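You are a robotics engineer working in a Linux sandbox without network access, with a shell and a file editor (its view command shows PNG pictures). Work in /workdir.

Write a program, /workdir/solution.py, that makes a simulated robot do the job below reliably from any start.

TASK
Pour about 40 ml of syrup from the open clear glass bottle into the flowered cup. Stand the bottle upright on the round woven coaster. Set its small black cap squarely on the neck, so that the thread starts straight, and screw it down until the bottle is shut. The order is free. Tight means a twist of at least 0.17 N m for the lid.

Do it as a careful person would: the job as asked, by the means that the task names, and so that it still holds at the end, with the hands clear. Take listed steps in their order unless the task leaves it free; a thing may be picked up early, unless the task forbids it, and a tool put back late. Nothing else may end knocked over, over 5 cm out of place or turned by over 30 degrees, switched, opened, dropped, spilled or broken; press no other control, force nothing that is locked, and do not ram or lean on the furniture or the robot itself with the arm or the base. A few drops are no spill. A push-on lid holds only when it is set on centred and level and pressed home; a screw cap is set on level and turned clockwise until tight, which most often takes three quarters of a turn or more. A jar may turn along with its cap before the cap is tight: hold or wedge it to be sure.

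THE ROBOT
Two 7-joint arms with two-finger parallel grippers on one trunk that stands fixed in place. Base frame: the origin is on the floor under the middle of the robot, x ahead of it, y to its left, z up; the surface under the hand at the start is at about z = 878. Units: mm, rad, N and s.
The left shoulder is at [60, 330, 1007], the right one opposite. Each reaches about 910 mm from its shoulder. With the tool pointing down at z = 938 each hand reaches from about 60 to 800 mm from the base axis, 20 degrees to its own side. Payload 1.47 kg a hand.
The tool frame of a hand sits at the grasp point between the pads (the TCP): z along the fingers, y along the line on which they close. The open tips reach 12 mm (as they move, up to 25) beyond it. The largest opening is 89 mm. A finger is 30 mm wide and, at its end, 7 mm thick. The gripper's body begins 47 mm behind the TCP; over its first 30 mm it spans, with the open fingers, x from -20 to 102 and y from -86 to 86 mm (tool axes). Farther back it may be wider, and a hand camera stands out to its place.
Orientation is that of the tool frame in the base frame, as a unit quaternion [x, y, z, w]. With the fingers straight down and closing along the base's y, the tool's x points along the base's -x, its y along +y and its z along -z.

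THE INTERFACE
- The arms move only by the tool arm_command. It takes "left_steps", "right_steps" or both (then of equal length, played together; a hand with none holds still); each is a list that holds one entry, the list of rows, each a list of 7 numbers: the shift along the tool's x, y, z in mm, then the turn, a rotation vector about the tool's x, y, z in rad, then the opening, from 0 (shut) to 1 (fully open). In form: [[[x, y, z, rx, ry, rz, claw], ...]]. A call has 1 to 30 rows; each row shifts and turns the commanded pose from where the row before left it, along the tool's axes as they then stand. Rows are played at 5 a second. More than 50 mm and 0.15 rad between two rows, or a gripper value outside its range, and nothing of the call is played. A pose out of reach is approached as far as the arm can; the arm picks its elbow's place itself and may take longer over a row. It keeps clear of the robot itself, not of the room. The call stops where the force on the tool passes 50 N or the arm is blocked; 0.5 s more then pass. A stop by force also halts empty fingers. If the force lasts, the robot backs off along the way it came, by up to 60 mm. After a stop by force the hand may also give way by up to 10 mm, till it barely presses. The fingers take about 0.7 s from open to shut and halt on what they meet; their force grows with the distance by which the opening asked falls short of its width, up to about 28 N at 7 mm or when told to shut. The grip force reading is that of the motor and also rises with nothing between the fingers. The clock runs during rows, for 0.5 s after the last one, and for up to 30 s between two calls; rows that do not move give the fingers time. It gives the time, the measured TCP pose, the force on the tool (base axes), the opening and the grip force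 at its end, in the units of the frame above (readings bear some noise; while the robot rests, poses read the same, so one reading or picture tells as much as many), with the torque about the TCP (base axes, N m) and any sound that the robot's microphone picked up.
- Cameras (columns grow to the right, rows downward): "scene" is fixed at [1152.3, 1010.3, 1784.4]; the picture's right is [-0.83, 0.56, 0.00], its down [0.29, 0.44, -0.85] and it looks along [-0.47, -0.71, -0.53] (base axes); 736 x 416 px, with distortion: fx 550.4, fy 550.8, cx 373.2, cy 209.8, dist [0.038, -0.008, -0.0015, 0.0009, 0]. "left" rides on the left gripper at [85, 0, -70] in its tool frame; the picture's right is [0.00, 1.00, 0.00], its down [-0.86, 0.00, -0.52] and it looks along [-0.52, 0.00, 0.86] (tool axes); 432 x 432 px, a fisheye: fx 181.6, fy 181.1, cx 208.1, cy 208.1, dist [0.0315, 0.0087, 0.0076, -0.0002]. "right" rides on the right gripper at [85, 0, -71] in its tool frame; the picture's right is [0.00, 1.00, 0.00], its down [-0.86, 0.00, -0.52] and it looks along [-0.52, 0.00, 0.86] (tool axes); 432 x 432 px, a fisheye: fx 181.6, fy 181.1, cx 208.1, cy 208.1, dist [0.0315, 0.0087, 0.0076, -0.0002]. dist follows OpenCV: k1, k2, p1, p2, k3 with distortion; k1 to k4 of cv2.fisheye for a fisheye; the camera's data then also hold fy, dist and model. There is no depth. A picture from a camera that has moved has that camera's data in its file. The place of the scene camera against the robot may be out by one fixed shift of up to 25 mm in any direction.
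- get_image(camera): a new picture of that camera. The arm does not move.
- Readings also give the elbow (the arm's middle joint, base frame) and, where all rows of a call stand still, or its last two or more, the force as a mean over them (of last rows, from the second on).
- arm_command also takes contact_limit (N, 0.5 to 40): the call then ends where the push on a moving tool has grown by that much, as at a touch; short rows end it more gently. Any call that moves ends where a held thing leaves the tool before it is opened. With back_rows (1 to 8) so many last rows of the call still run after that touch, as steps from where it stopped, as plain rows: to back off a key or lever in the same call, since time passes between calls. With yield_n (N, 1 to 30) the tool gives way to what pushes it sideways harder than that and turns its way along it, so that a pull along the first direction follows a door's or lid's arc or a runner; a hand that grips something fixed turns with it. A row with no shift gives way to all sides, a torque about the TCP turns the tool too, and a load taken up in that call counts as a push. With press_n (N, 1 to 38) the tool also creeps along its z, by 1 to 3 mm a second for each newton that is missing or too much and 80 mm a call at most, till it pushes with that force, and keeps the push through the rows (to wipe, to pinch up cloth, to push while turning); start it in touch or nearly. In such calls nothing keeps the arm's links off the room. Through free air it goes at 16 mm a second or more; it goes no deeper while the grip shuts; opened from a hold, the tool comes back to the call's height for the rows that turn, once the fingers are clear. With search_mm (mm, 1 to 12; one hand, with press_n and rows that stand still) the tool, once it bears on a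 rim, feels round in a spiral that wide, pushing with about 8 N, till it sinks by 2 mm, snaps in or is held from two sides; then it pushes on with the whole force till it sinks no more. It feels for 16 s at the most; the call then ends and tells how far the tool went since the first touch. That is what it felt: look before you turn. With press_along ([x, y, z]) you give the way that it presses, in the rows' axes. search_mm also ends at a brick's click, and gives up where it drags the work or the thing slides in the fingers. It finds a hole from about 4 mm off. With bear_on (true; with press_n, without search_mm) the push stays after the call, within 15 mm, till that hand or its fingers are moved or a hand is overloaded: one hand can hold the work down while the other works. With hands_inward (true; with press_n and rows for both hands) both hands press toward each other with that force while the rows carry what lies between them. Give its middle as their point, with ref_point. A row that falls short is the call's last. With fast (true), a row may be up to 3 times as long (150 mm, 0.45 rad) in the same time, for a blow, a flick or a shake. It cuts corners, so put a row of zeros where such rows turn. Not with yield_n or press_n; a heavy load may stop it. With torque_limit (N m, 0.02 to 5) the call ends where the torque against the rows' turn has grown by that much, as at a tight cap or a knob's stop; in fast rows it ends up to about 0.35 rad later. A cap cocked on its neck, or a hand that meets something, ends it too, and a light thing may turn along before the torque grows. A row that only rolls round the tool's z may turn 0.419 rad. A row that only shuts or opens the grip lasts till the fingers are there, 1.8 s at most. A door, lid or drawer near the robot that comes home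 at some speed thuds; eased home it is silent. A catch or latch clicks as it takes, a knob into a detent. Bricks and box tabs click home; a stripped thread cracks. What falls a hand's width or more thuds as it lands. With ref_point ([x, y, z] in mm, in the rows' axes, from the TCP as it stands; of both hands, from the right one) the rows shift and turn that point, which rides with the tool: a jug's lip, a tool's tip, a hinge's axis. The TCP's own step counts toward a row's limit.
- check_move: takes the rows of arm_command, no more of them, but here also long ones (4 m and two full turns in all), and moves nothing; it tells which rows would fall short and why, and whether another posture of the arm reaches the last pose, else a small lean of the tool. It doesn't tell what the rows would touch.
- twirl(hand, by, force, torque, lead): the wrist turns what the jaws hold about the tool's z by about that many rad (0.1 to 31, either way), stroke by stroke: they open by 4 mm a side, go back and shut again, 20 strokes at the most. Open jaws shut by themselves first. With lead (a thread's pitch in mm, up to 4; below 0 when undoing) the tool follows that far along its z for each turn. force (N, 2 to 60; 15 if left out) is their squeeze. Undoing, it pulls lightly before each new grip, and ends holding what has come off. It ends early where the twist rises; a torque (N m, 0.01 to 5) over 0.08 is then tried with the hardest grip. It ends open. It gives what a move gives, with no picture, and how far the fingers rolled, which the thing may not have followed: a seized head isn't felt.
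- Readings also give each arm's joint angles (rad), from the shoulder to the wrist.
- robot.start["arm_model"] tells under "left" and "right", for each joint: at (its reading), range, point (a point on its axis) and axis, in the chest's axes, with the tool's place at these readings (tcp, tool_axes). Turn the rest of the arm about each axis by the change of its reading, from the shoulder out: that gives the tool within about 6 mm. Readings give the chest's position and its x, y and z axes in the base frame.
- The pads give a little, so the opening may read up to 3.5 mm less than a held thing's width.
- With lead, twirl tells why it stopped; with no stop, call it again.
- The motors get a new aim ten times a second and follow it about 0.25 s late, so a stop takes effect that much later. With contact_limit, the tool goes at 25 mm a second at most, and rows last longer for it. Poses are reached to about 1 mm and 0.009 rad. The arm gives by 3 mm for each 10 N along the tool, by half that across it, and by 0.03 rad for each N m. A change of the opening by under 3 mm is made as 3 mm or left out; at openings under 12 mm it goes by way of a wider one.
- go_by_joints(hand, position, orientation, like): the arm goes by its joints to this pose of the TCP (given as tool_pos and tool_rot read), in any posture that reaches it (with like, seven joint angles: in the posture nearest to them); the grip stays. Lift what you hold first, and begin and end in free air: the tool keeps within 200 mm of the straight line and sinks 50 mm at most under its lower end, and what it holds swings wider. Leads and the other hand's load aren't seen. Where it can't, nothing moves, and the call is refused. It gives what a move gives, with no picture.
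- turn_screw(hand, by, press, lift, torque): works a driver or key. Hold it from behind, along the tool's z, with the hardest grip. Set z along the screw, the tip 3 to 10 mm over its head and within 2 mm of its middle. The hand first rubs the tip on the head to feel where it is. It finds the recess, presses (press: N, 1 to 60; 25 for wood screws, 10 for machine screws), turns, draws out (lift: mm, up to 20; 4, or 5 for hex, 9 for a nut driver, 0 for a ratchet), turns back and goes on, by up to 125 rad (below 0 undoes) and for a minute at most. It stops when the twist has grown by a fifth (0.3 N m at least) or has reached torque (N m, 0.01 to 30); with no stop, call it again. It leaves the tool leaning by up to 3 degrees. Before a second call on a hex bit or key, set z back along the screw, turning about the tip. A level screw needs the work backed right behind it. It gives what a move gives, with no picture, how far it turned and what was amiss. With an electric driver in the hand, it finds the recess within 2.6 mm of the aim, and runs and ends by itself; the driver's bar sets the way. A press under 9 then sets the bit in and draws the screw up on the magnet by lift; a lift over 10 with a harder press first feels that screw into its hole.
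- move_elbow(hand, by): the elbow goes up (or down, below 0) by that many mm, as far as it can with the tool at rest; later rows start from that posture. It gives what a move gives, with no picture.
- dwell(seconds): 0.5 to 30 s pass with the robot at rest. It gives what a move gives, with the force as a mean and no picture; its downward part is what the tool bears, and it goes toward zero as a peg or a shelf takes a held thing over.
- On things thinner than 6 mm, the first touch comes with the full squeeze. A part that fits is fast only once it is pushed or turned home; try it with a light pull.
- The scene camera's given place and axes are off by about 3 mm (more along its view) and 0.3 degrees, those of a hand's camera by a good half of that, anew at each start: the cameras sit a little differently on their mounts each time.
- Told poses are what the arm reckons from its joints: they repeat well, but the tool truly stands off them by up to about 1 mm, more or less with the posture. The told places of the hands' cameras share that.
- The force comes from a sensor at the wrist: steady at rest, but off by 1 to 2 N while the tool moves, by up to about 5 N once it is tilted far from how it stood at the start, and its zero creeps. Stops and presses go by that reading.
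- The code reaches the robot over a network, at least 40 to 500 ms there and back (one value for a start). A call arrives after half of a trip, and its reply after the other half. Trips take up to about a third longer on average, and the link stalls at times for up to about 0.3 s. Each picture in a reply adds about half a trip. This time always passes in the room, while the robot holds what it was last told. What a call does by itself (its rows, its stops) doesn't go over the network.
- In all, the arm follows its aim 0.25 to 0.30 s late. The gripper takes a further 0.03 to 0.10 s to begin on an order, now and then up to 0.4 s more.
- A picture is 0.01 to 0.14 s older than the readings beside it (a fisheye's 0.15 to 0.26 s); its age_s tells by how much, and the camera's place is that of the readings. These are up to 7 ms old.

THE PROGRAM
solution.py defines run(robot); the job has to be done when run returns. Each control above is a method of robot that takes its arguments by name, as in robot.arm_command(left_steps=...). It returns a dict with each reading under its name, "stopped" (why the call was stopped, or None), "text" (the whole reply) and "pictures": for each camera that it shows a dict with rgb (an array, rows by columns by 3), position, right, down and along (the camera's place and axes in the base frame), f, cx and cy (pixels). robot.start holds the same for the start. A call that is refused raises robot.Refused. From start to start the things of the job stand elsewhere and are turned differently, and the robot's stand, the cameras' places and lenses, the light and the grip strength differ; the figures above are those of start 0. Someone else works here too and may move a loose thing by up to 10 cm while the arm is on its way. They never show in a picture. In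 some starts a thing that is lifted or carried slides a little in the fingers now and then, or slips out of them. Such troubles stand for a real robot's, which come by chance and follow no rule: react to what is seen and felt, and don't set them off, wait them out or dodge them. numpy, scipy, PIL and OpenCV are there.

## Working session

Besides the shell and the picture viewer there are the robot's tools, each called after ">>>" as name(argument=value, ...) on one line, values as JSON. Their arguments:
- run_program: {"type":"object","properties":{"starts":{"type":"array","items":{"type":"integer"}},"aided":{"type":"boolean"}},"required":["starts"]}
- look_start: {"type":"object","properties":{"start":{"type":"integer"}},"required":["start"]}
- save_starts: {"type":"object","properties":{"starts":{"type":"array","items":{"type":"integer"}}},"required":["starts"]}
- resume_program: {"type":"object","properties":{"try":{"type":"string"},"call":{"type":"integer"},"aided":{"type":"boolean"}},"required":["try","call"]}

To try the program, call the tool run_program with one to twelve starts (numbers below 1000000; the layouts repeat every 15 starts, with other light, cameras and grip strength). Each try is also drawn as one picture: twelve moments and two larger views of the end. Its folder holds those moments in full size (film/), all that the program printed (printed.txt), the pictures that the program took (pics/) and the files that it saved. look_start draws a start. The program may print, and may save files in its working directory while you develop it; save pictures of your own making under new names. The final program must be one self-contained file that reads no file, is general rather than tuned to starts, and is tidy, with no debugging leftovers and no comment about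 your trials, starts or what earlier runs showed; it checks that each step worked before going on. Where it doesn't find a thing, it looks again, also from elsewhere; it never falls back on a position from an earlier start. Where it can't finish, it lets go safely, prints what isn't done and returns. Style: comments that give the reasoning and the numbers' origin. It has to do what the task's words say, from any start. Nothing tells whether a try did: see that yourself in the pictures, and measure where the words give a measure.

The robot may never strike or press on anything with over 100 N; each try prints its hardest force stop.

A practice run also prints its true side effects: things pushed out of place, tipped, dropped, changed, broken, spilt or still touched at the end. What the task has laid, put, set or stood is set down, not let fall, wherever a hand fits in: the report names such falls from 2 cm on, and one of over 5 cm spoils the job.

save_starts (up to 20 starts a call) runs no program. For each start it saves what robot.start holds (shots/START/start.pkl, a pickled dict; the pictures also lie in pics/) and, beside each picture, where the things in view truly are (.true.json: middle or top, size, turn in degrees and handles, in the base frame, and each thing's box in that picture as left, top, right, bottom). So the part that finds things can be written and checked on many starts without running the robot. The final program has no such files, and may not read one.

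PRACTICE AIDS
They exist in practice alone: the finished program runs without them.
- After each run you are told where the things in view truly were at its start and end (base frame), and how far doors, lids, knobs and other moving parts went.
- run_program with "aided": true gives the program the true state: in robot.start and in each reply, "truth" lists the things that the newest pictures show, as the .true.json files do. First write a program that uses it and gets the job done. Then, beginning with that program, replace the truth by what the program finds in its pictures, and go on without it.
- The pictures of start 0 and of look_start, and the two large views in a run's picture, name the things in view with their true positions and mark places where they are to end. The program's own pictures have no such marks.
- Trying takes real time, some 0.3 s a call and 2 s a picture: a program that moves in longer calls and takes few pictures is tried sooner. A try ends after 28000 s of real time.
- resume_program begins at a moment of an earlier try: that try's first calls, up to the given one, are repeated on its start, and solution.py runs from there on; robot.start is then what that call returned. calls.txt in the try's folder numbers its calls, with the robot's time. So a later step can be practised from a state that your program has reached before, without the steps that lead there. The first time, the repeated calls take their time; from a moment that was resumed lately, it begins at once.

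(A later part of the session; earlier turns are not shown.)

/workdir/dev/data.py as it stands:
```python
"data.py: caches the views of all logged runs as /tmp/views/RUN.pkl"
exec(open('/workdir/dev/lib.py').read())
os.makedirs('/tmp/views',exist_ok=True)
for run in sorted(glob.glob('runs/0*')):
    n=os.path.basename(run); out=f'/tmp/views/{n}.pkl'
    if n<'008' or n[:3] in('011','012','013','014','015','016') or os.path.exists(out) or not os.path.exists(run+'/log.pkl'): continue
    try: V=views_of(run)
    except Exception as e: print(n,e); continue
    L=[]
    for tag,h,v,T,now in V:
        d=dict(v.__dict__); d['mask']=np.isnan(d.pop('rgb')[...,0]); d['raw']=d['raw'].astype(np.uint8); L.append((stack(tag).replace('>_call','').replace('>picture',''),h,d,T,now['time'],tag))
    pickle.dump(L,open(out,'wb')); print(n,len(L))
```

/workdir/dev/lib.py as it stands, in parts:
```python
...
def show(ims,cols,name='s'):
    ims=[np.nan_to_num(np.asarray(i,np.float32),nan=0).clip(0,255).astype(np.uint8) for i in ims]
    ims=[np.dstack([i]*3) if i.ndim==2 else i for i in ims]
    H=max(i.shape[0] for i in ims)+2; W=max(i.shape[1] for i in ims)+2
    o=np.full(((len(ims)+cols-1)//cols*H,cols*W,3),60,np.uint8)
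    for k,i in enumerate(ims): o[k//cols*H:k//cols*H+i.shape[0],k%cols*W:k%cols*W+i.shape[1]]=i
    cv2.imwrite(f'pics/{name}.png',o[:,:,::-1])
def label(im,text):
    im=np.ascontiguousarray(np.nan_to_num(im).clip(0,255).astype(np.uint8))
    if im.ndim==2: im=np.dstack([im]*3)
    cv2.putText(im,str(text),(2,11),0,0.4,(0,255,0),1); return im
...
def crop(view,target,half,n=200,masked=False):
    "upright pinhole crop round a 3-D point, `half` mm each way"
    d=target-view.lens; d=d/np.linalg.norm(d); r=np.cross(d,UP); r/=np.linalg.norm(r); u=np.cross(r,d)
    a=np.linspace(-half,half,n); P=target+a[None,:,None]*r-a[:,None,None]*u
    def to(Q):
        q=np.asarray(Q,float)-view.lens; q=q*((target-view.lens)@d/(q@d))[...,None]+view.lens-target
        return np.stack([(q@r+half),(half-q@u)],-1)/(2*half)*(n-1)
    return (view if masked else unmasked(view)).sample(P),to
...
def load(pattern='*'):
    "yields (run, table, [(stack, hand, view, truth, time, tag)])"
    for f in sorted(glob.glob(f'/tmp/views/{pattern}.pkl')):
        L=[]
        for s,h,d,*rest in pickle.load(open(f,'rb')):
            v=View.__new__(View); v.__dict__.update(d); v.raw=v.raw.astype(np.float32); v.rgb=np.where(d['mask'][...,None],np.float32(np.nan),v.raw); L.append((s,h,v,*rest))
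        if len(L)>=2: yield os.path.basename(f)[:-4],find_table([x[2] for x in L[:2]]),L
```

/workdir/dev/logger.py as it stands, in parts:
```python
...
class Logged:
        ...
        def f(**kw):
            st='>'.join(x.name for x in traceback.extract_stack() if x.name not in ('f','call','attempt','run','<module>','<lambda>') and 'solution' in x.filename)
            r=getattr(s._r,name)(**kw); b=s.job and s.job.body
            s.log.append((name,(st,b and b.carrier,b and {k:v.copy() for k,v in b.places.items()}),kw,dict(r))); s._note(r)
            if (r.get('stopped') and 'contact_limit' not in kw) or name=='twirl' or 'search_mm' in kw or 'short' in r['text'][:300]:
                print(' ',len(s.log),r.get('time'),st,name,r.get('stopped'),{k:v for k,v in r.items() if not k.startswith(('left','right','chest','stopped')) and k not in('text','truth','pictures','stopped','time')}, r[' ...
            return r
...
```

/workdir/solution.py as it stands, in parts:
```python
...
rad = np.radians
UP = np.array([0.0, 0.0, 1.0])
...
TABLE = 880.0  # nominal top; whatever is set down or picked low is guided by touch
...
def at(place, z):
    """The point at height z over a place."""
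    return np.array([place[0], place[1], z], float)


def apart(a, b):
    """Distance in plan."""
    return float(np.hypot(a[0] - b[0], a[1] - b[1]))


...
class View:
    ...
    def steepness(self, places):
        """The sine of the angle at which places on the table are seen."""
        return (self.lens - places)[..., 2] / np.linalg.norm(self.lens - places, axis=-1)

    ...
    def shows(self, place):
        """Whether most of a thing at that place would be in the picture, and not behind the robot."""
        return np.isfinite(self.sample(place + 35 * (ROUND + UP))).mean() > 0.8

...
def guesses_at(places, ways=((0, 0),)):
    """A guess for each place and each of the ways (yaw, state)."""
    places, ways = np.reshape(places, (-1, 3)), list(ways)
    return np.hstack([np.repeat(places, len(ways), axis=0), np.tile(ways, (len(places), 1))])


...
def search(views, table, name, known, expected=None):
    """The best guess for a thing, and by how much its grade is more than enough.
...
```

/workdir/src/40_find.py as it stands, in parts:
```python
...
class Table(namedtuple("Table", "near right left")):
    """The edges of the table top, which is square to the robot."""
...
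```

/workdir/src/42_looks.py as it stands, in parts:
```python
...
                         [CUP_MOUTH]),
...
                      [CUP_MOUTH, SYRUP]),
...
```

```bash
cd /workdir; cp /tmp/final_032.py solution.py; python3 dev/data.py; cat > dev/g8.py <<'EOF'
exec(open('/workdir/dev/lib.py').read())
ims=[]; n=sys.argv[2]
for name,table,L in load(sys.argv[1]):
    for s,h,v,T,t,tag in L:
        if n in T and len(ims)<18 and eval(sys.argv[3]):
            P=at(T[n]['centre'],TABLE); e=tag[2].get(n,P); y=rad(T[n]['yaw'])
            g,sp=search([v],table,n,tag[2],guesses_at(e,product((y,y+np.pi),(20,35)) if n=='bottle' else [(0,0)]))
            g2,sp2=search([v],table,n,{},guesses_at(P,product((y,y+np.pi),(20,35)) if n=='bottle' else [(0,0)]))
            print(name,t,s[-40:],h,(g[:2]-P[:2]).round(1),round(sp,2),'free',(g2[:2]-P[:2]).round(1),round(sp2,2),'steep',round(v.steepness(P),2),round(np.linalg.norm(v.lens-P)),v.shows(P),{k:(x[:2]-T[k]['centre'][:2]).round().tolist() for k,x in tag[2].items() if k in T and k in('cup','bottle')})
            im,to=crop(v,P+60*UP,140,200,True); ims.append(label(im,f'{t} {sp:.2f} {apart(g,P):.0f}'))
show(ims,6)
EOF
python3 dev/g8.py 034_start67 bottle True
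```

```text
033_start73 27
034_start63 59
034_start67 75
034_start69 51
034_start70 59
034_start74 56
034_start67 10.1 survey left [-0.8 -3.2] 0.27 free [-0.8 -3.2] 0.27 steep 0.74 537 True {}
034_start67 20.9 survey right [-5.2 -7.8] 0.18 free [-5.2 -7.8] 0.18 steep 0.66 601 True {}
034_start67 38.4 pour>look>look>observe right [354.8 247.8] -0.0 free [-2.2 -3.2] 0.26 steep 0.71 302 True {'cup': [-1.0, -7.0], 'bottle': [365.0, 248.0]}
034_start67 51.8 le>insp>inspect_bottle>look>look>observe left [364.8 248. ] -0.3 free [-2.  -1.5] 0.3 steep 0.54 520 True {'cup': [-21.0, -93.0], 'bottle': [365.0, 248.0]}
034_start67 58.3 le>insp>inspect_bottle>look>look>observe left [364.8 248. ] -0.3 free [-1.2 -2.5] 0.29 steep 0.58 489 True {'cup': [-21.0, -93.0], 'bottle': [365.0, 248.0]}
034_start67 65.0 le>insp>inspect_bottle>look>look>observe left [364.8 248. ] -0.3 free [-1.5 -1.2] 0.29 steep 0.55 518 True {'cup': [-21.0, -93.0], 'bottle': [365.0, 248.0]}
034_start67 71.3 tle>insp>inspect_bottle>look>look>survey left [364.8 247.8] -0.21 free [ 0. -3.] 0.27 steep 0.74 536 True {'cup': [-21.0, -93.0], 'bottle': [365.0, 248.0]}
034_start67 77.2 tle>insp>inspect_bottle>look>look>survey right [363.5 247.8] 0.32 free [-5.5 -7.5] 0.19 steep 0.66 601 True {'cup': [-21.0, -93.0], 'bottle': [365.0, 248.0]}
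034_start67 92.8 le>insp>inspect_bottle>look>look>observe left [363.5 248. ] -0.3 free [-2.5 -1.5] 0.3 steep 0.55 519 True {'cup': [-21.0, -93.0], 'bottle': [364.0, 248.0]}
034_start67 100.2 le>insp>inspect_bottle>look>look>observe left [360.  247.8] -0.29 free [ 0.  -1.2] -0.17 steep 0.54 416 False {'cup': [-21.0, -93.0], 'bottle': [364.0, 248.0]}
034_start67 107.9 le>insp>inspect_bottle>look>look>observe left [363.5 248. ] -0.3 free [-2.5 -2.5] 0.3 steep 0.55 519 True {'cup': [-21.0, -93.0], 'bottle': [364.0, 248.0]}
034_start67 120.8 pour>look>look>observe right [258.2 247.8] 0.12 free [-3.2 -5.2] 0.26 steep 0.72 367 True {'cup': [-21.0, -93.0], 'bottle': [364.0, 248.0]}
034_start67 126.5 pour>look>look>observe right [232.2 247.8] -0.0 free [-2.5 -3.5] 0.27 steep 0.71 302 True {'cup': [-0.0, -7.0], 'bottle': [364.0, 248.0]}
034_start67 140.1 le>insp>inspect_bottle>look>look>observe left [363.5 248. ] -0.3 free [-2.8 -3.2] 0.31 steep 0.55 519 True {'cup': [-0.0, -6.0], 'bottle': [364.0, 248.0]}
034_start67 146.4 le>insp>inspect_bottle>look>look>observe left [363.  247.8] -0.28 free [-5.5  0.5] -0.2 steep 0.54 415 False {'cup': [-0.0, -6.0], 'bottle': [364.0, 248.0]}
034_start67 153.6 le>insp>inspect_bottle>look>look>observe left [363.5 248. ] -0.3 free [-2.5 -3. ] 0.3 steep 0.55 518 True {'cup': [-0.0, -6.0], 'bottle': [364.0, 248.0]}
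034_start67 160.8 tle>insp>inspect_bottle>look>look>survey left [366.2 247.8] -0.19 free [-0.5 -3.2] 0.26 steep 0.74 536 True {'cup': [-0.0, -6.0], 'bottle': [364.0, 248.0]}
034_start67 166.1 tle>insp>inspect_bottle>look>look>survey right [359.8 247.8] 0.31 free [-4.5 -8.5] 0.18 steep 0.66 600 True {'cup': [-0.0, -6.0], 'bottle': [364.0, 248.0]}
```

View /workdir/pics/s.png

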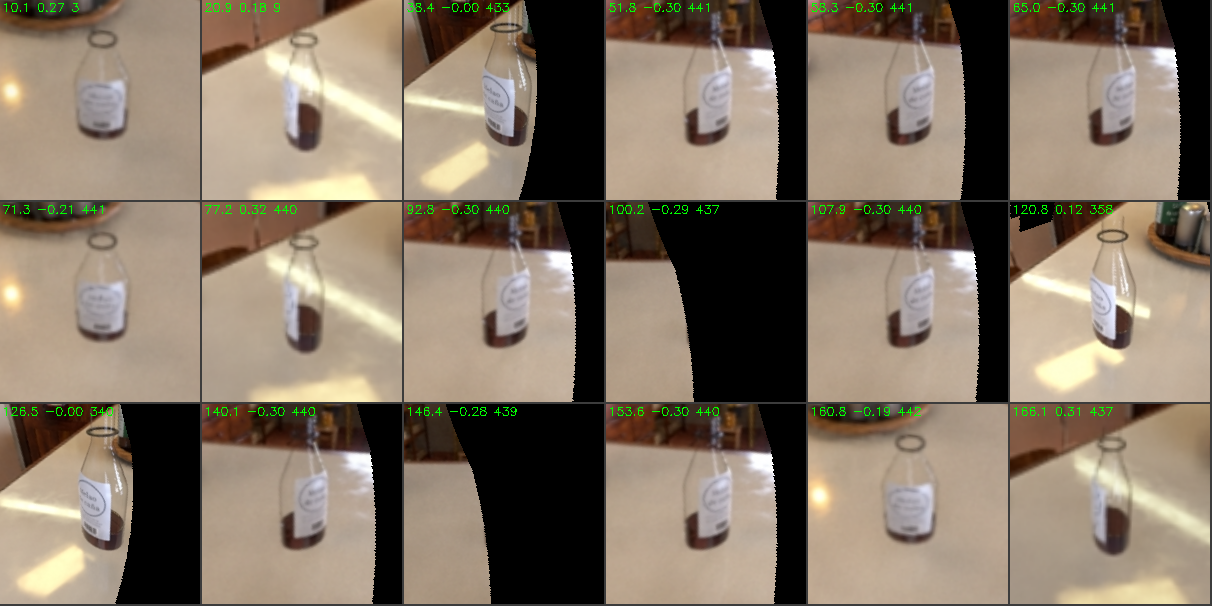

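```bash
cd /workdir; cat > dev/g13.py <<'EOF'
exec(open('/workdir/dev/lib.py').read())
def survey_views(run):
    fs=sorted(f for f in glob.glob(run+'/pics/*.json') if not f.split('/')[-1].startswith('000'))[:2]
    return fs
seen=set(); ims=[]; part=int(sys.argv[1])
for k,(name,table,L) in enumerate(load('0[23]*')):
    st=name.split('start')[1]
    if table is None or st in seen or not L[0][0].startswith('survey') and 'survey' not in L[0][0]: continue
    seen.add(st)
    if int(st)%2!=part: continue
    views=[x[2] for x in L[:2]]; T={**L[0][3],**L[1][3]}; K={n:at(T[n]['centre'],TABLE) for n in T}; out=[]
    for n in LOOKS:
        if n not in K: continue
        class Tb(Table):
            def margin(s,p): 
                d=np.hypot(*(p[...,:2]-K[n][:2]).T); m=Table.margin(s,p)
                return np.where((d<40)==INSIDE,m,-1)
        INSIDE=True; g,a=search(views,Tb(*table),n,K); INSIDE=False; c,b=search(views,Tb(*table),n,K)
        reach=lambda p:min(apart(p,(60,330)),apart(p,(60,-330)))
        out.append('%s %.2f/%.2f%s'%(n,a,b,' <<< clutter at %s margin %.0f reach %.0f; true margin %.0f reach %.0f'%(c[:2].round(),table.margin(c),reach(c),table.margin(g),reach(g)) if b>a-0.15 else ''))
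    print(name,' | '.join(out),flush=True)
EOF
export OMP_NUM_THREADS=1; (timeout 570 python3 dev/g13.py 0 > /tmp/a.txt 2>&1 &); timeout 570 python3 dev/g13.py 1 > /tmp/b.txt 2>&1; sleep 5; cat /tmp/a.txt /tmp/b.txt
```

```text
020_start18 cup 0.07/-0.21 | bottle 0.17/0.03 <<< clutter at [1130.  320.] margin 0 reach 1070; true margin 220 reach 768 | cap 0.20/-0.16 | coaster 0.36/-0.30
020_start20 cup 0.10/-0.14 | bottle 0.27/0.08 | cap 0.29/-0.07 | coaster 0.46/-0.29
021_start22 cup 0.09/-0.12 | bottle 0.22/0.07 | cap 0.32/-0.09 | coaster 0.51/-0.29
021_start24 cup 0.08/-0.24 | bottle 0.18/0.00 | cap 0.27/-0.22 | coaster 0.51/-0.27
021_start26 cup 0.11/-0.23 | bottle 0.17/-0.02 | cap 0.28/-0.05 | coaster 0.50/-0.32
021_start28 cup 0.02/-0.16 | bottle 0.30/0.04 | cap 0.31/-0.16 | coaster 0.46/-0.33
025_start30 cup 0.18/-0.23 | bottle 0.16/-0.06 | cap 0.30/-0.09 | coaster 0.49/-0.32
025_start36 cup 0.08/-0.19 | bottle 0.26/-0.05 | cap 0.31/-0.20 | coaster 0.51/-0.31
025_start38 cup 0.14/-0.17 | bottle 0.12/0.00 <<< clutter at [1131.  372.] margin 0 reach 1072; true margin 219 reach 768 | cap 0.30/-0.13 | coaster 0.48/-0.27
030_start32 cup -0.01/-0.21 | bottle 0.18/0.03 | cap 0.25/-0.09 | coaster 0.45/-0.32
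030_start34 cup 0.02/-0.22 | bottle 0.13/-0.02 <<< clutter at [374.  42.] margin 54 reach 426; true margin 150 reach 801 | cap 0.28/-0.06 | coaster 0.48/-0.34
030_start40 cup 0.08/-0.18 | bottle 0.26/-0.00 | cap 0.29/-0.12 | coaster 0.48/-0.29
030_start42 cup 0.07/-0.18 | bottle 0.28/0.01 | cap 0.31/-0.14 | coaster 0.51/-0.32
030_start44 cup 0.02/-0.24 | bottle 0.25/0.09 | cap 0.26/-0.16 | coaster 0.49/-0.34
030_start48 cup 0.19/-0.16 | bottle 0.22/0.01 | cap 0.27/-0.13 | coaster 0.44/-0.26
034_start70 cup 0.11/-0.15 | bottle 0.28/0.05 | cap 0.31/-0.11 | coaster 0.50/-0.32
034_start74 cup 0.10/-0.23 | bottle 0.28/0.04 | cap 0.31/-0.22 | coaster 0.51/-0.31
020_start15 cup 0.09/-0.21 | bottle 0.15/-0.06 | cap 0.30/-0.18 | coaster 0.49/-0.32
020_start17 cup 0.02/-0.26 | bottle 0.18/-0.07 | cap 0.27/-0.23 | coaster 0.45/-0.34
021_start21 cup 0.12/-0.18 | bottle 0.25/-0.04 | cap 0.26/-0.11 | coaster 0.46/-0.32
021_start23 cup 0.05/-0.22 | bottle 0.05/0.03 <<< clutter at [744. 376.] margin 0 reach 686; true margin 218 reach 766 | cap 0.23/-0.21 | coaster 0.47/-0.30
021_start25 cup 0.13/-0.21 | bottle 0.18/0.02 | cap 0.29/-0.05 | coaster 0.50/-0.31
021_start27 cup -0.02/-0.20 | bottle 0.25/0.02 | cap 0.28/-0.15 | coaster 0.47/-0.33
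021_start29 cup 0.11/-0.19 | bottle 0.26/0.12 <<< clutter at [1148.  372.] margin 0 reach 1088; true margin 230 reach 728 | cap 0.28/-0.18 | coaster 0.50/-0.26
021_start33 cup 0.13/-0.22 | bottle 0.25/0.01 | cap 0.27/-0.12 | coaster 0.44/-0.27
025_start37 cup 0.15/-0.14 | bottle 0.23/0.04 | cap 0.31/-0.12 | coaster 0.47/-0.31
030_start31 cup 0.05/-0.23 | bottle 0.23/0.07 | cap 0.25/-0.10 | coaster 0.36/-0.33
030_start35 cup 0.09/-0.17 | bottle 0.28/0.10 | cap 0.32/-0.06 | coaster 0.46/-0.29
030_start39 cup 0.09/-0.22 | bottle 0.19/0.08 <<< clutter at [1139.  380.] margin 0 reach 1080; true margin 131 reach 859 | cap 0.28/-0.05 | coaster 0.51/-0.26
030_start41 cup 0.13/-0.26 | bottle 0.14/0.02 <<< clutter at [1220. -468.] margin 0 reach 1168; true margin 267 reach 774 | cap 0.30/-0.14 | coaster 0.49/-0.30
030_start43 cup -0.00/-0.19 | bottle 0.33/-0.01 | cap 0.25/-0.19 | coaster 0.46/-0.33
030_start53 cup 0.08/-0.21 | bottle 0.06/-0.03 <<< clutter at [1134.  372.] margin 0 reach 1075; true margin 221 reach 766 | cap 0.25/-0.16 | coaster 0.48/-0.31
032_start61 cup 0.05/-0.17 | bottle 0.24/-0.01 | cap 0.27/-0.14 | coaster 0.30/-0.30
032_start73 cup 0.11/-0.16 | bottle 0.31/0.10 | cap 0.32/-0.11 | coaster 0.49/-0.34
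034_start63 cup 0.11/-0.17 | bottle 0.20/-0.04 | cap 0.28/-0.18 | coaster 0.40/-0.28
034_start67 cup 0.08/-0.19 | bottle 0.11/0.17 <<< clutter at [1124.  324.] margin 0 reach 1064; true margin 251 reach 744 | cap 0.27/-0.06 | coaster 0.50/-0.30
034_start69 cup 0.04/-0.21 | bottle 0.14/0.01 <<< clutter at [1130.  372.] margin 0 reach 1070; true margin 130 reach 858 | cap 0.25/-0.11 | coaster 0.48/-0.29
```

```bash
cd /workdir; cat src/42_looks.py; cat src/40_find.py
```

```text
# A thing is found by making guesses and grading how well the picture has the edges and
# colours that it would then show. A guess is (x, y, z, yaw, state), where the state is
# the depth of the bottle's syrup, or 1 for a cap on its side. Grades run from about 0
# to 1, and `slack` is how many mm a guess may be off.

def graded(contrast, typical):
    """Mean grade of each row of probes, against the contrast that is typical of the thing.

    No probe can outweigh the others, and up to a third of them may be hidden without loss."""
    grades = np.maximum(np.tanh(contrast / typical), -0.4)
    return np.nansum(grades, axis=-1) / np.maximum(np.isfinite(grades).sum(axis=-1), 0.67 * grades.shape[-1])


def spokes(angles):
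    """Level unit vectors for an array of azimuths."""
    return np.stack([np.cos(angles), np.sin(angles), np.zeros_like(angles)], axis=-1)


ROUND = spokes(rad(np.arange(0, 360, 15)))


def turned(guesses, axes):
    """Axes (as rows) turned by the yaw of each guess."""
    return axes @ turn(-guesses[:, 3:4] * UP)


def outline(view, base, axes, flare=1.0):
    """The outline of cylinders with two half axes and a length (rows of `axes`), seen from above.

    Its 30 pieces run round the foot (12), up (3), round the top (12) and down (3)."""
    lens = np.linalg.solve(np.swapaxes(axes, -1, -2), (view.lens - base)[..., None])
    toward, half = np.arctan2(lens[:, 1], lens[:, 0]), np.arccos(1 / np.hypot(lens[:, 0], lens[:, 1]).clip(1))
    fan, thirds = np.linspace(-1, 1, 13), np.array([[1.0], [2.0], [3.0]]) / 3
    foot, top = spokes(toward + half * fan), flare * spokes(toward + np.pi + (np.pi - half) * fan) + UP
    up, down = (a[:, -1:] + thirds * (b[:, :1] - a[:, -1:]) for a, b in ((foot, top), (top, foot)))
    return base[:, None] + np.hstack([foot, up, top[:, 1:], down]) @ axes


def sides(view, line, slack):
    """Points just left and just right of each piece of a line, as the camera sees it."""
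    points = (line[:, 1:] + line[:, :-1]) / 2
    step = np.cross(np.diff(line, axis=1), points - view.lens)
    step *= (slack + 1.2 * view.pixel_size(points)) / (np.linalg.norm(step, axis=2, keepdims=True) + 1e-9)
    return points + step, points - step


def across(view, line, slack):
    """The tints inside an outline that runs anticlockwise, less those outside."""
    inside, outside = sides(view, line, slack)
    return view.tints(inside) - view.tints(outside)


def cap_shape(guesses):
    """Base and axes of caps that stand, or lie with their visible end toward the yaw."""
    lying = guesses[:, 4:]
    axes = np.where(lying[..., None], turned(guesses, np.roll(np.diag([CAP_R, CAP_R, CAP_H]), 1, axis=1)),
                    np.diag([CAP_R, CAP_R, CAP_H]))
    return guesses[:, :3] + lying * (CAP_R * UP - axes[:, 2] / 2), axes


def grade_cap(view, guesses, slack):
    """Black against the table all round, and not red like syrup or wood. In doubt it is taken to stand."""
    bright, red, _ = across(view, outline(view, *cap_shape(guesses)), slack)
    return graded(-bright - 2 * np.maximum(red, 0), 0.5) - 0.03 * guesses[:, 4]


STEEP = np.sin(rad(57))  # seen from nearer 45 degrees, a lying cap has the outline of a standing one


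def cap_opening(view, guess):
    """Where the cap's open end points. Its hollow is under half as bright as its wall; its top is not."""
    (base,), (axes,) = cap_shape(guess[None])
    toward = azimuth_of(np.linalg.solve(axes.T, view.lens - base))
    end = view.tints(base + (np.vstack([0.3 * ROUND, 0.6 * ROUND]) + UP) @ axes)[0]
    wall = view.tints(base + (spokes(toward + np.linspace(-0.8, 0.8, 9)) + UP / 2) @ axes)[0]
    return axes[2] / CAP_H * (1 if np.percentile(end, 20) < np.median(wall) - 0.55 else -1)


def grade_coaster(view, guesses, slack):
    """Straw yellow, with one small red ring and two large ones that blur into a band from afar."""
    small, straw, second, third, table = (view.tints(guesses[:, None, :3] + COASTER_H * UP + r * ROUND)
                                          for r in (14.7, 24, 32.7, 37.2, COASTER_R + 6))
    band = (second[1] + third[1]) / 2 - np.maximum(straw[1], table[1])
    return 0.6 * graded(band, 0.15) + 0.2 * graded(small[1] - straw[1], 0.1) + 0.2 * graded(table[2] - straw[2], 0.12)


def grade_cup(view, guesses, slack):
    """A light rim round a shaded mouth, red flowers and a thin red line on a wall that is whiter than the table.

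    Each of these is faint, and the weights favour those that clutter seldom has."""
    places = guesses[:, None, :3]
    to_lens = view.lens - places
    around = spokes(np.arctan2(to_lens[..., 1], to_lens[..., 0]) + rad(np.arange(-75, 286, 12)))  # the near 13 first
    foot, flowers, band, line, top = (view.tints(places + h * UP + np.interp(h, (0, CUP_H), (CUP_FOOT_R, CUP_R))
                                                 * around[:, :13])[1] for h in (15, 36, 50, 59, 66))
    mouth = -across(view, places + CUP_H * UP + (CUP_R - 3) * around, slack)[0]
    shape = np.diag([CUP_FOOT_R, CUP_FOOT_R, CUP_H])
    bright, _, blue = across(view, outline(view, guesses[:, :3], shape, CUP_R / CUP_FOOT_R), slack)
    in_flower = 2.5 * graded(np.maximum(flowers - np.maximum(foot, band), 0), 0.15)  # they cover 2 parts in 5
    return (0.25 * graded(mouth[:, :13], 0.3) + 0.1 * graded(mouth[:, 13:], 0.15)
            + 0.15 * np.minimum(in_flower, 1) + 0.2 * graded(line - np.maximum(band, top), 0.04)
            + 0.15 * graded(bright, 0.2) + 0.15 * graded(blue, 0.04))


def grade_collar(view, guesses, slack):
    """A thin ring of one colour, unlike what lies on both sides of it."""
    middle = guesses[:, None, :3] + COLLAR_H * UP
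    gap = 1.8 + slack + 1.3 * view.pixel_size(middle)
    rings = [view.tints(middle + (COLLAR_R + more) * ROUND) for more in (0, -gap, gap)]
    on, within, without = (np.linalg.norm(ring - np.median(rings[0], axis=2, keepdims=True), axis=0) for ring in rings)
    return graded(np.minimum(within, without) - on, 0.2)


# The label's border: 54 degrees each way round one broad face, from 23 to 112 mm high.
LABEL = np.array([(BOTTLE_A * np.sin(rad(a)), -BOTTLE_B * np.cos(rad(a)), h) for a, h in
                  [(a, 23) for a in range(-54, 54, 18)] + [(54, h) for h in np.arange(23, 112, 14.9)]
                  + [(a, 112) for a in range(54, -54, -18)] + [(-54, h) for h in np.arange(112, 22, -14.8)]])


def grade_bottle(view, guesses, slack):
    """The glass hardly shows. The dark red syrup does, best at its foot, and so do the white label and the collar."""
    places = guesses[:, :3]
    axes = turned(guesses, np.diag([SYRUP_A, SYRUP_B, 0]))
    axes[:, 2, 2] = guesses[:, 4].clip(10, 55)
    bright, red, _ = across(view, outline(view, places + SYRUP_FLOOR * UP, axes), slack)
    syrup = np.minimum(-bright, 0.15 + 4 * red)  # dark alone might be the cap
    border = places[:, None] + turned(guesses, LABEL)
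    outward = turned(guesses, (LABEL[1:] + LABEL[:-1]) * [BOTTLE_A ** -2, BOTTLE_B ** -2, 0])
    facing = np.sign(np.sum(outward * (view.lens - border[:, 1:]), axis=2))  # from behind, the border runs clockwise
    bright, red, blue = across(view, border, slack) * facing
    return (0.4 * graded(syrup[:, :12], 0.5) + 0.25 * graded(syrup[:, 12:], 0.5)
            + 0.25 * graded(blue - red + 0.3 * bright, 0.25) + 0.1 * grade_collar(view, guesses, slack))


def climb(grade, guesses, steps):
    """Improve each guess in ever finer steps; gives the best one and its grade."""
    moves = np.array(list(product(*[(0, -step, step) if step else (0,) for step in steps])))
    for scale in np.repeat([1, 1 / 2, 1 / 4, 1 / 8, 1 / 16], 3):
        tried = guesses[:, None] + scale * moves
        grades = grade(tried.reshape(-1, 5), max(scale - 0.25, 0) * steps[0] / 2).reshape(len(guesses), -1)
        guesses = tried[np.arange(len(guesses)), grades.argmax(axis=1)]
    return guesses[grades.max(axis=1).argmax()], grades.max()


def guesses_at(places, ways=((0, 0),)):
    """A guess for each place and each of the ways (yaw, state)."""
    places, ways = np.reshape(places, (-1, 3)), list(ways)
    return np.hstack([np.repeat(places, len(ways), axis=0), np.tile(ways, (len(places), 1))])


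# How to grade a thing, the ways to try, the first steps of the climb, the grade that
# clutter does not reach, and balls (thing, height, radius) round dark parts that do.
# Where the thing is expected, TRUST less will do.
Looks = namedtuple("Looks", "grade ways steps enough lookalikes")
CUP_MOUTH, SYRUP = ("cup", 50, 38), ("bottle", 20, 32)
LOOKS = {"cup": Looks(grade_cup, [(0, 0)], (4, 4, 0, 0, 0), 0.55, []),
         "bottle": Looks(grade_bottle, [(rad(yaw), 30) for yaw in range(0, 360, 60)], (4, 4, 0, 0.3, 6), 0.45,
                         [CUP_MOUTH]),
         "cap": Looks(grade_cap, [(0, 0)] + [(rad(yaw), 1) for yaw in range(0, 360, 45)], (4, 4, 0, 0.3, 0), 0.65,
                      [CUP_MOUTH, SYRUP]),
         "coaster": Looks(grade_coaster, [(0, 0)], (4, 4, 0, 0, 0), 0.45, [])}
TRUST = 0.15


def search(views, table, name, known, expected=None):
    """The best guess for a thing, and by how much its grade is more than enough.

    It is sought all over the table, or round the `expected` guesses: as far as somebody
    may have moved it (100 mm) and as the last look may have erred."""
    looks = LOOKS[name]
    blinds = [(*(known[thing] + height * UP), radius) for thing, height, radius in looks.lookalikes if thing in known]

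    def grade(guesses, slack):
        grades = [looks.grade(view, guesses, slack) * view.overlooks(guesses[:, :3], blinds) for view in views]
        trust = 0 if expected is None else TRUST * np.exp(-(cdist(guesses[:, :2], expected[:1, :2])[:, 0] / 25) ** 2)
        return np.max(grades, axis=0) * (table.margin(guesses) > 0) + trust

    if expected is None:
        places, expected_too = grid((table.near, table.tray[0]), (table.right, table.left), 7, TABLE), []
    else:
        places, expected_too = patch(expected[0], 126, 7, expected[0, 2]), [expected]
    guesses = guesses_at(places, looks.ways)
    grades = np.concatenate([grade(part, 3.0) for part in np.array_split(guesses, 1 + len(guesses) // 4000)])
    grades = grades.reshape(*places.shape[:2], -1)
    peaks = np.flatnonzero(grades == ndimage.maximum_filter(grades, (5, 5, 1)))
    best = guesses[peaks[np.argsort(-grades.flat[peaks])[:4 + len(looks.ways)]]]
    guess, grade = climb(grade, np.vstack([best, *expected_too]), looks.steps)
    return guess, grade - looks.enough


def fit_bottle(views, place):
    """The guess that fits all the pictures together; its yaw is surer than from one."""
    return climb(lambda guesses, slack: sum(grade_bottle(view, guesses, slack) for view in views),
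                 guesses_at(place, product(rad(np.arange(0, 360, 30)), (20, 35))), LOOKS["bottle"].steps)[0]


def locate_neck(view, place):
    """The place under the collar, within 14 mm of the expected one; that itself if no ring shows."""
    guesses = guesses_at(patch(place, 14, 0.25, place[2]))
    grades = grade_collar(view, guesses, 0)
    return guesses[grades.argmax(), :3] if grades.max() > 0.25 else place


def locate_held_cap(view, rim):
    """The middle of the rim of the cap in the hand, from the arcs that show between the fingers."""
    def grade(guesses, slack):
        dark = -across(view, outline(view, *cap_shape(guesses)), slack)[0]
        return graded(dark[:, 1:11], 1.0) + graded(dark[:, 17:25], 1.0) / 2

    return climb(grade, guesses_at(rim), (2, 2, 0, 0, 0))[0][:3]


# ================================================================ finding things

class Table(namedtuple("Table", "near right left")):
    """The edges of the table top, which is square to the robot."""

    @property
    def tray(self):
        return np.array([self.near + TRAY_SETBACK, (self.right + self.left) / 2, TABLE])

    def margin(self, points):
        """How far the points lie inside the edges and off the tray."""
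        x, y = points[..., 0], points[..., 1]
        off_tray = np.hypot(x - self.tray[0], y - self.tray[1]) - TRAY_R
        return np.min([x - self.near, y - self.right, self.left - y, off_tray], axis=0)


def find_table(views):
    """The table, or None. Its plain top ends at a rim of dark red wood; floor and chairs are red too.

    Straight ahead of the robot there is always table, which gives its colour in each picture."""
    points = grid((220, 900), (-640, 640), 4, TABLE)
    x, y = points[:, 0, 0], points[0, :, 1]
    plain, seen = np.zeros((2, *points.shape[:2]))
    for view in views:
        rgb = view.sample(points)
        middle = rgb[x > 420][:, np.abs(y) < 120].reshape(-1, 3)
        middle = middle[np.isfinite(middle[:, 0])]
        if len(middle) > 500:
            bright, red, _ = tints(rgb) - tints(np.median(middle, axis=0))[:, None, None]
            plain += (bright > -0.5) & (red < 0.13)
            seen += np.isfinite(bright)

    def stretch(share, values, inside):
        """The ends of the run of mostly plain lines that holds the value `inside`."""
        runs, _ = ndimage.label(share > 0.5)
        run = runs[np.searchsorted(values, inside)]
        return values[runs == run][[0, -1]] if run else None

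    across = stretch(plain[x > 380].sum(axis=0) / (seen[x > 380].sum(axis=0) + 1), y, 0)
    if across is None or across[1] - across[0] < 400:
        return None
    on = (y > across[0]) & (y < across[1])
    along = stretch(plain[:, on].sum(axis=1) / (seen[:, on].sum(axis=1) + 1), x, 480)
    return None if along is None else Table(along[0], *across)
```

```bash
cd /workdir; wc -l src/*.py; sed -n 1,330p src/60_job.py
```

```text
  160 src/00_head.py
  166 src/10_arm.py
  227 src/20_body.py
   95 src/30_view.py
   46 src/40_find.py
  212 src/42_looks.py
   37 src/45_level.py
  143 src/50_ways.py
  700 src/60_job.py
 1786 total


# ======================================================================= the job

class Job:
    """The steps of the job, and what is known of how far it has got."""

    def __init__(self, robot):
        self.body = Body(robot)
        self.places = self.body.places
        self.table = None
        self.yaw = 0.0  # of the standing bottle's long axis
        self.view = None  # the latest picture
        self.holder = None  # the hand that is shut on the bottle
        self.full = None  # ml in the bottle at first
        self.cap_in_hand = None  # the middle of its rim from the TCP, while the right hand has it
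        self.opening = -UP  # where the open end of the cap on the table points
        self.mouth = None  # the middle of the bottle's mouth, once the cap is on it
        self.bottle_is_ready = False  # it stands in the left hand where it can be capped
        self.bad_spots = []  # where the bottle or the cap stood when the present step failed

    def park(self, *hands):
        """Put these hands out of the way, unless they hold the bottle."""
        for hand in hands:
            if hand != self.holder:
                self.body.park(hand)

    # ---- looking

    def survey(self, names):
        """Look over the whole table, from ever new places, until the named things are found.

        The places are for the left hand, and mirrored for the right."""
        body, views, best = self.body, [], {}
        hands = [hand for hand in HANDS if hand != self.holder]
        for x, y, azimuth in ((520, 170, -40), (400, 200, 10), (640, 300, -90), (520, 60, -10)):
            for hand in hands:
                side = SIDE[hand]
                if y < 150 and OTHER[hand] in hands:
                    body.park(OTHER[hand])
                try:
                    body.go_to_one_of(hand, [(np.array([x, side * y, SAFE_Z + 30]),
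                                              tool_axes(side * rad(azimuth + more), rad(pitch)), abs(more) / 20)
                                             for more in (0, -20, 20) for pitch in (80, 65)])
                except Setback:
                    continue
                views.append(body.picture(hand))
            self.table = self.table or find_table(views)
            if not (self.table and views):
                continue
            self.places["tray"] = self.table.tray
            for name in names:
                guess, surplus = search(views, self.table, name, self.places)
                if surplus > best.get(name, -TRUST):
                    self.places[name], best[name] = guess[:3], surplus
            views = []
            if all(best.get(name, -1) > 0 for name in names):
                break
        if len(best) < len(names):  # a doubtful find will do, as each thing is looked at again
            raise Setback("cannot find the " + " and the ".join(name for name in names if name not in best))

    def observe(self, hand, name):
        """Take a picture, and note where `name` stands and what else has been moved. Tells whether it shows."""
        self.view, seen = self.body.picture(hand), False
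        for thing in LOOKS:
            place = self.places.get(thing)
            if thing == name or place is not None and thing != "bottle" and apart(self.view.lens, place) < 400:
                ways = product((self.yaw, self.yaw + np.pi), (20, 35)) if thing == "bottle" else [(0, 0)]
                expected = guesses_at(place, ways)
                guess, surplus = search([self.view], self.table, thing, self.places, expected)
                if surplus > 0 and thing == name:
                    self.places[name], seen = guess[:3], True
                    if name == "bottle":
                        self.yaw = guess[3]
                    elif name == "cap" and self.view.steepness(place) > STEEP:
                        self.opening = cap_opening(self.view, guess)
                # In passing, a place is good to some 8 mm across the line of sight.
                elif surplus > 0 and self.view.shows(place) and apart(place, guess) > 10 / self.view.steepness(place):
                    print(f"The {thing} has been moved.")
                    self.places[thing] = guess[:3]
        return seen

    def look(self, hand, name, aside=0.0):
        """See a thing from close by, where it is now: from several sides, and searching if need be."""
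        with suppress(Setback):
            for attempt, more in enumerate((0, 50, -50, 0, 50, -50)):
                if attempt == 3 or name not in self.places:
                    self.survey([name])
                place = self.places[name]
                self.park(OTHER[hand])
                self.body.take_vantage(hand, name, aside + more)
                if self.observe(hand, name) and apart(place, self.places[name]) < 60:  # else it is far off centre
                    return self.view
        if self.holder:  # that arm may be hiding it
            self.put_aside()
        raise Setback(f"cannot get a good look at the {name}")

    def inspect_bottle(self):
        """Its place and the way its oval is turned, from two sides."""
        hand = "left" if self.places["bottle"][1] > 0 else "right"
        views = [self.look(hand, "bottle", 45)]
        first = self.places["bottle"]
        views.append(self.look(hand, "bottle", -15))
        guess = fit_bottle(views if apart(first, self.places["bottle"]) < 15 else views[1:], self.places["bottle"])
        self.places["bottle"], self.yaw = guess[:3], guess[3]

    def is_bare(self, spot, radius):
        """Whether there is nothing but table within `radius` of a spot."""
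        sizes = {"cup": HANDLE_REACH, "cap": CAP_R, "coaster": COASTER_R}
        return self.table.margin(spot) > radius and all(
            apart(spot, self.places[name]) > radius + sizes[name] for name in sizes if name in self.places)

    def free_spots(self, step):
        """Places on the table with room for the bottle, and 12 mm to spare for the cameras' error."""
        spots = grid((self.table.near + 52, 820), (self.table.right + 52, self.table.left), step, TABLE)
        return [spot for spot in spots.reshape(-1, 3) if self.is_bare(spot, BOTTLE_A + 12)]

    def misgiving(self, spot):
        """The cost of trying again where the present step has failed."""
        return 6 * sum(apart(spot, bad) < 45 for bad in self.bad_spots)

    # ---- taking, carrying and setting down the bottle

    def close_in(self, hand, azimuth, stage):
        """Go to a pose before the bottle and take its place afresh from there."""
        body, expected = self.body, self.places["bottle"]
        body.move(hand, [before(expected, azimuth, *stage)], 30.0)
        if not self.observe(hand, "bottle") or apart(expected, self.places["bottle"]) > 20:
            body.move(hand, [before(expected, azimuth, *FAR)], 30.0)
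            raise Setback("the bottle is not where it was")

    def shut_on_bottle(self, hand, azimuth, widest):
        """Go round the bottle and grip it; the fingers' width tells whether that went well."""
        self.body.move(hand, [side_grip(self.places["bottle"], azimuth)], 20.0)
        self.holder = hand
        if not NARROWEST < self.body.grip(hand, 0) < widest:
            self.release()
            raise Setback("the fingers did not shut well on the bottle")

    def grasp(self, hand, azimuth, widest):
        """Come down to the bottle, looking twice on the way, and grip it."""
        for stage in (FAR, NEAR):
            self.close_in(hand, azimuth, stage)
        self.shut_on_bottle(hand, azimuth, widest)

    def regrip(self, stages=(NEAR,)):
        """Let the standing bottle settle and grip it anew, which undoes any sag in the fingers.

        Gives the level as read at each stage on the way."""
        body, hand, levels = self.body, self.holder, []
        azimuth, width = body.azimuth(hand), body.width(hand)
        self.holder, self.yaw = None, azimuth
        body.grip(hand, FULL_OPENING)
        body.move(hand, [before(self.places["bottle"], azimuth, *NEAR)], 30.0)
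        for stage in stages:
            self.close_in(hand, azimuth, stage)
            levels.append(read_level(self.view, self.places["bottle"], self.yaw))
        self.shut_on_bottle(hand, azimuth, max(width + 8, BROADSIDE))
        return levels

    def foot(self):
        """The place on the table under the upright bottle."""
        if not self.holder:
            return self.places["bottle"]
        p, R = self.body.pose(self.holder)
        return at(p + R @ HELD_FOOT, TABLE)

    def lift(self):
        """Raise the gripped bottle and see that it has come along; if it slid, grip it anew."""
        body, hand = self.body, self.holder
        for _ in range(10):
            body.carrier = hand
            del self.places["bottle"]
            self.carry([held(self.foot(), body.azimuth(hand), CARRY_H)])
            sag = read_sag(body.picture(hand))
            if sag < MAX_SAG:
                return
            print(f"The bottle slid {sag:.0f} mm in the fingers.")
            self.set_down()
            self.regrip()
        raise Setback("the bottle keeps sliding")

    def carry(self, poses):
        """Take the bottle through the poses."""
        if not self.body.carrier:
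            self.lift()
        self.body.move(self.holder, poses, 10.0, 0.06)  # 50 mm/s: no sloshing, and a slip does not topple it

    def set_down(self):
        """Lower the bottle until what is under it takes the weight."""
        body, hand = self.body, self.holder
        if not body.lower(hand, body.pose(hand)[0][2] - GRIP_H - TABLE + 10, 4.0, 2.5):
            raise Setback("the bottle did not touch down")
        self.places["bottle"], body.carrier = self.foot(), None

    def release(self):
        """Open the hand and draw it back along the fingers."""
        body, hand = self.body, self.holder
        self.places.setdefault("bottle", self.foot())
        self.holder, body.carrier, self.bottle_is_ready = None, None, False
        body.grip(hand, FULL_OPENING)
        body.shift(hand, -BACK_OFF * body.pose(hand)[1][:, 2])

    def carries(self, hand, *ends):
        """The ways between two stands of the bottle, past the things as they are now."""
        return carries(self.body.arms[hand].shoulder, self.table, self.body.posts("cup", "cap", "tray"), *ends)

    def put_aside(self):
        """Stand the bottle on the nearest free spot and let go of it."""
        body, hand = self.body, self.holder
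        if body.carrier:
            foot, azimuth = self.foot(), body.azimuth(hand)
            routes = [Route(way + retreat(spot, azimuth), cost + apart(foot, spot) / 100, way)
                      for spot in sorted(self.free_spots(40), key=lambda spot: apart(foot, spot))[:20]
                      for way, cost in self.carries(hand, foot, azimuth, spot, azimuth)]
            with suppress(NoWay):  # then where it is
                self.carry(body.begin(body.plans(hand, routes, False)).about)
            self.set_down()
        self.release()

    def onward(self, foot, azimuth, goals):
        """The left hand's routes from a grip on the bottle to the goals and beyond."""
        return [Route(way + goal.then, cost + goal.cost, (way, goal)) for goal in goals
                for way, cost in self.carries("left", foot, azimuth, goal.foot, goal.azimuth)]

    def taking_routes(self, foot, azimuth, goals, cost, about):
        """The same, with the way down to that grip before them."""
        return [Route(approach(foot, azimuth) + route.poses, route.cost + cost, about)
                for route in self.onward(foot, azimuth, goals)]

    def stages(self, goals):
        """The ranking of the spots and yaws from where the left hand could take the bottle to a goal."""
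        shoulder, routes = self.body.arms["left"].shoulder, []
        for spot, slant in product(self.free_spots(55), rad((-20, 5, 30, 55))):
            stage = spot, azimuth_of(spot - shoulder) - slant
            if 420 < apart(spot, shoulder) < 820:
                nearest = sorted(goals, key=lambda goal: apart(goal.foot, spot) / 100 + goal.cost
                                 + abs(wrap(goal.azimuth - stage[1])))[:3]
                routes += self.taking_routes(*stage, nearest, apart(self.places["bottle"], spot) / 150, stage)
        return self.body.ranking("left", routes, ignore=["bottle"])

    def restage(self, goals):
        """Plans for either hand to stand the bottle, turned, where the left hand can take it well.

        For this short way the fingers may also shut askew on the oval."""
        body, foot, stages, plans = self.body, self.places["bottle"], self.stages(goals), []
        askew = {self.yaw + angle: 3 * abs(np.sin(angle)) for angle in rad(np.arange(0, 360, 15))}  # azimuth: cost
        routes = [Route(approach(foot, azimuth) + [held(foot, azimuth, CARRY_H)], cost, azimuth)
                  for azimuth, cost in askew.items()]
        grips = {hand: body.ranking(hand, routes)[:4] for hand in HANDS}
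        for first in range(0, len(stages), 20):
            for hand in HANDS:
                routes = [Route(approach(foot, azimuth) + way + retreat(spot, end),
                                cost + stage_cost + askew[azimuth], (hand, azimuth, spot, end))
                          for (azimuth, _), ((spot, yaw), stage_cost) in product(grips[hand], stages[first:first + 20])
                          for end in azimuth + yaw - self.yaw + np.array([0, np.pi])
                          for way, cost in self.carries(hand, foot, azimuth, spot, end)]
                plans += body.plans(hand, routes, True)
            if any(plan.cost < stages[first][1] + 6 for plan in plans):  # the rest can hardly do better
                break
        return plans

    def take_bottle(self, make_goals):
        """Get the bottle into the left hand, along its long axis, in a posture fit for the goals.

        Where that is awkward (a cost of 7 is two or three close calls), it is first stood elsewhere."""
        body = self.body
        for restaged in range(3):
            self.inspect_bottle()
            self.park(*HANDS)
            goals = make_goals()
            routes = [route for end, askew in product((0, 180), (0, 10, -10))
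                      for route in self.taking_routes(self.places["bottle"], self.yaw + rad(end + askew), goals,
                                                      abs(askew) / 10, self.yaw + rad(end + askew))]
            direct = body.plans("left", routes, True)
            detours = [] if direct and direct[0].cost < 7 + 3 * restaged else self.restage(goals)
            if not detours:
                return self.grasp("left", body.begin(direct).about, BROADSIDE)
            hand, azimuth, spot, end = body.begin(detours).about
            self.grasp(hand, azimuth, 2 * BOTTLE_A + 4)
            routes = [Route(way + retreat(spot, end), cost, way)
                      for way, cost in self.carries(hand, self.foot(), azimuth, spot, end)]
            self.carry(body.begin(body.plans(hand, routes, False)).about)
            self.set_down()
            self.release()
        raise NoWay("no good grip on the bottle")

    def bring_bottle(self, make_goals):
        """Carry the bottle in the left hand to one of the goals, and give that goal."""
        body = self.body
        for _ in range(3):
            if self.holder != "left":
                self.take_bottle(make_goals)
            body.park("right")
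            routes = self.onward(self.foot(), body.azimuth("left"), make_goals())
            try:
                way, goal = body.begin(body.plans("left", routes, False)).about
            except Setback:  # not from this posture: take it anew
                self.put_aside()
                continue
            self.carry(way)
            return goal
        raise NoWay("no clear way for the bottle")

    def best_goals(self, goals):
        """The goals that the left arm can manage best."""
        goals = [goal._replace(cost=goal.cost + self.misgiving(goal.foot)) for goal in goals]
        routes = [Route([held(goal.foot, goal.azimuth, CARRY_H)] + goal.then, goal.cost, goal) for goal in goals]
        return [goal for goal, _ in self.body.ranking("left", routes, ignore=["bottle"])[:12]]

    # ---- pouring

    def pouring_goals(self):
        """Spots beside the cup where the bottle can stand, with bare table behind it to read the level against.

        Those that hide the cup from the right hand are second best."""
        cup, goals = self.places["cup"], []
        to_watcher = heading(azimuth_of(self.body.arms["right"].shoulder - cup))
        for azimuth, side in product(rad(np.arange(-180, 180, 10)), (1, -1)):
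            foot = cup - POUR_OFFSET * heading(azimuth + side * np.pi / 2)
            if self.is_bare(foot, 50):
                spoilt = sum(not self.is_bare(foot + heading(azimuth) * ahead, 25) for ahead in (70, 100, 130, 160))
                goal = Goal(foot, azimuth, [], 3.5 * spoilt + 1.5 * ((foot - cup) @ to_watcher > 100), side)
                goal.then.extend([held(foot, azimuth, 0), before(foot, azimuth, *GAUGING[0])]
                                 + approach(foot, azimuth)[2:] + pour_path(cup, goal, 0, 105))
                goals.append(goal)
        return self.best_goals(goals)

    def gauge(self):
        """The ml in the standing bottle: the middle one of three readings, if another bears it out.
```

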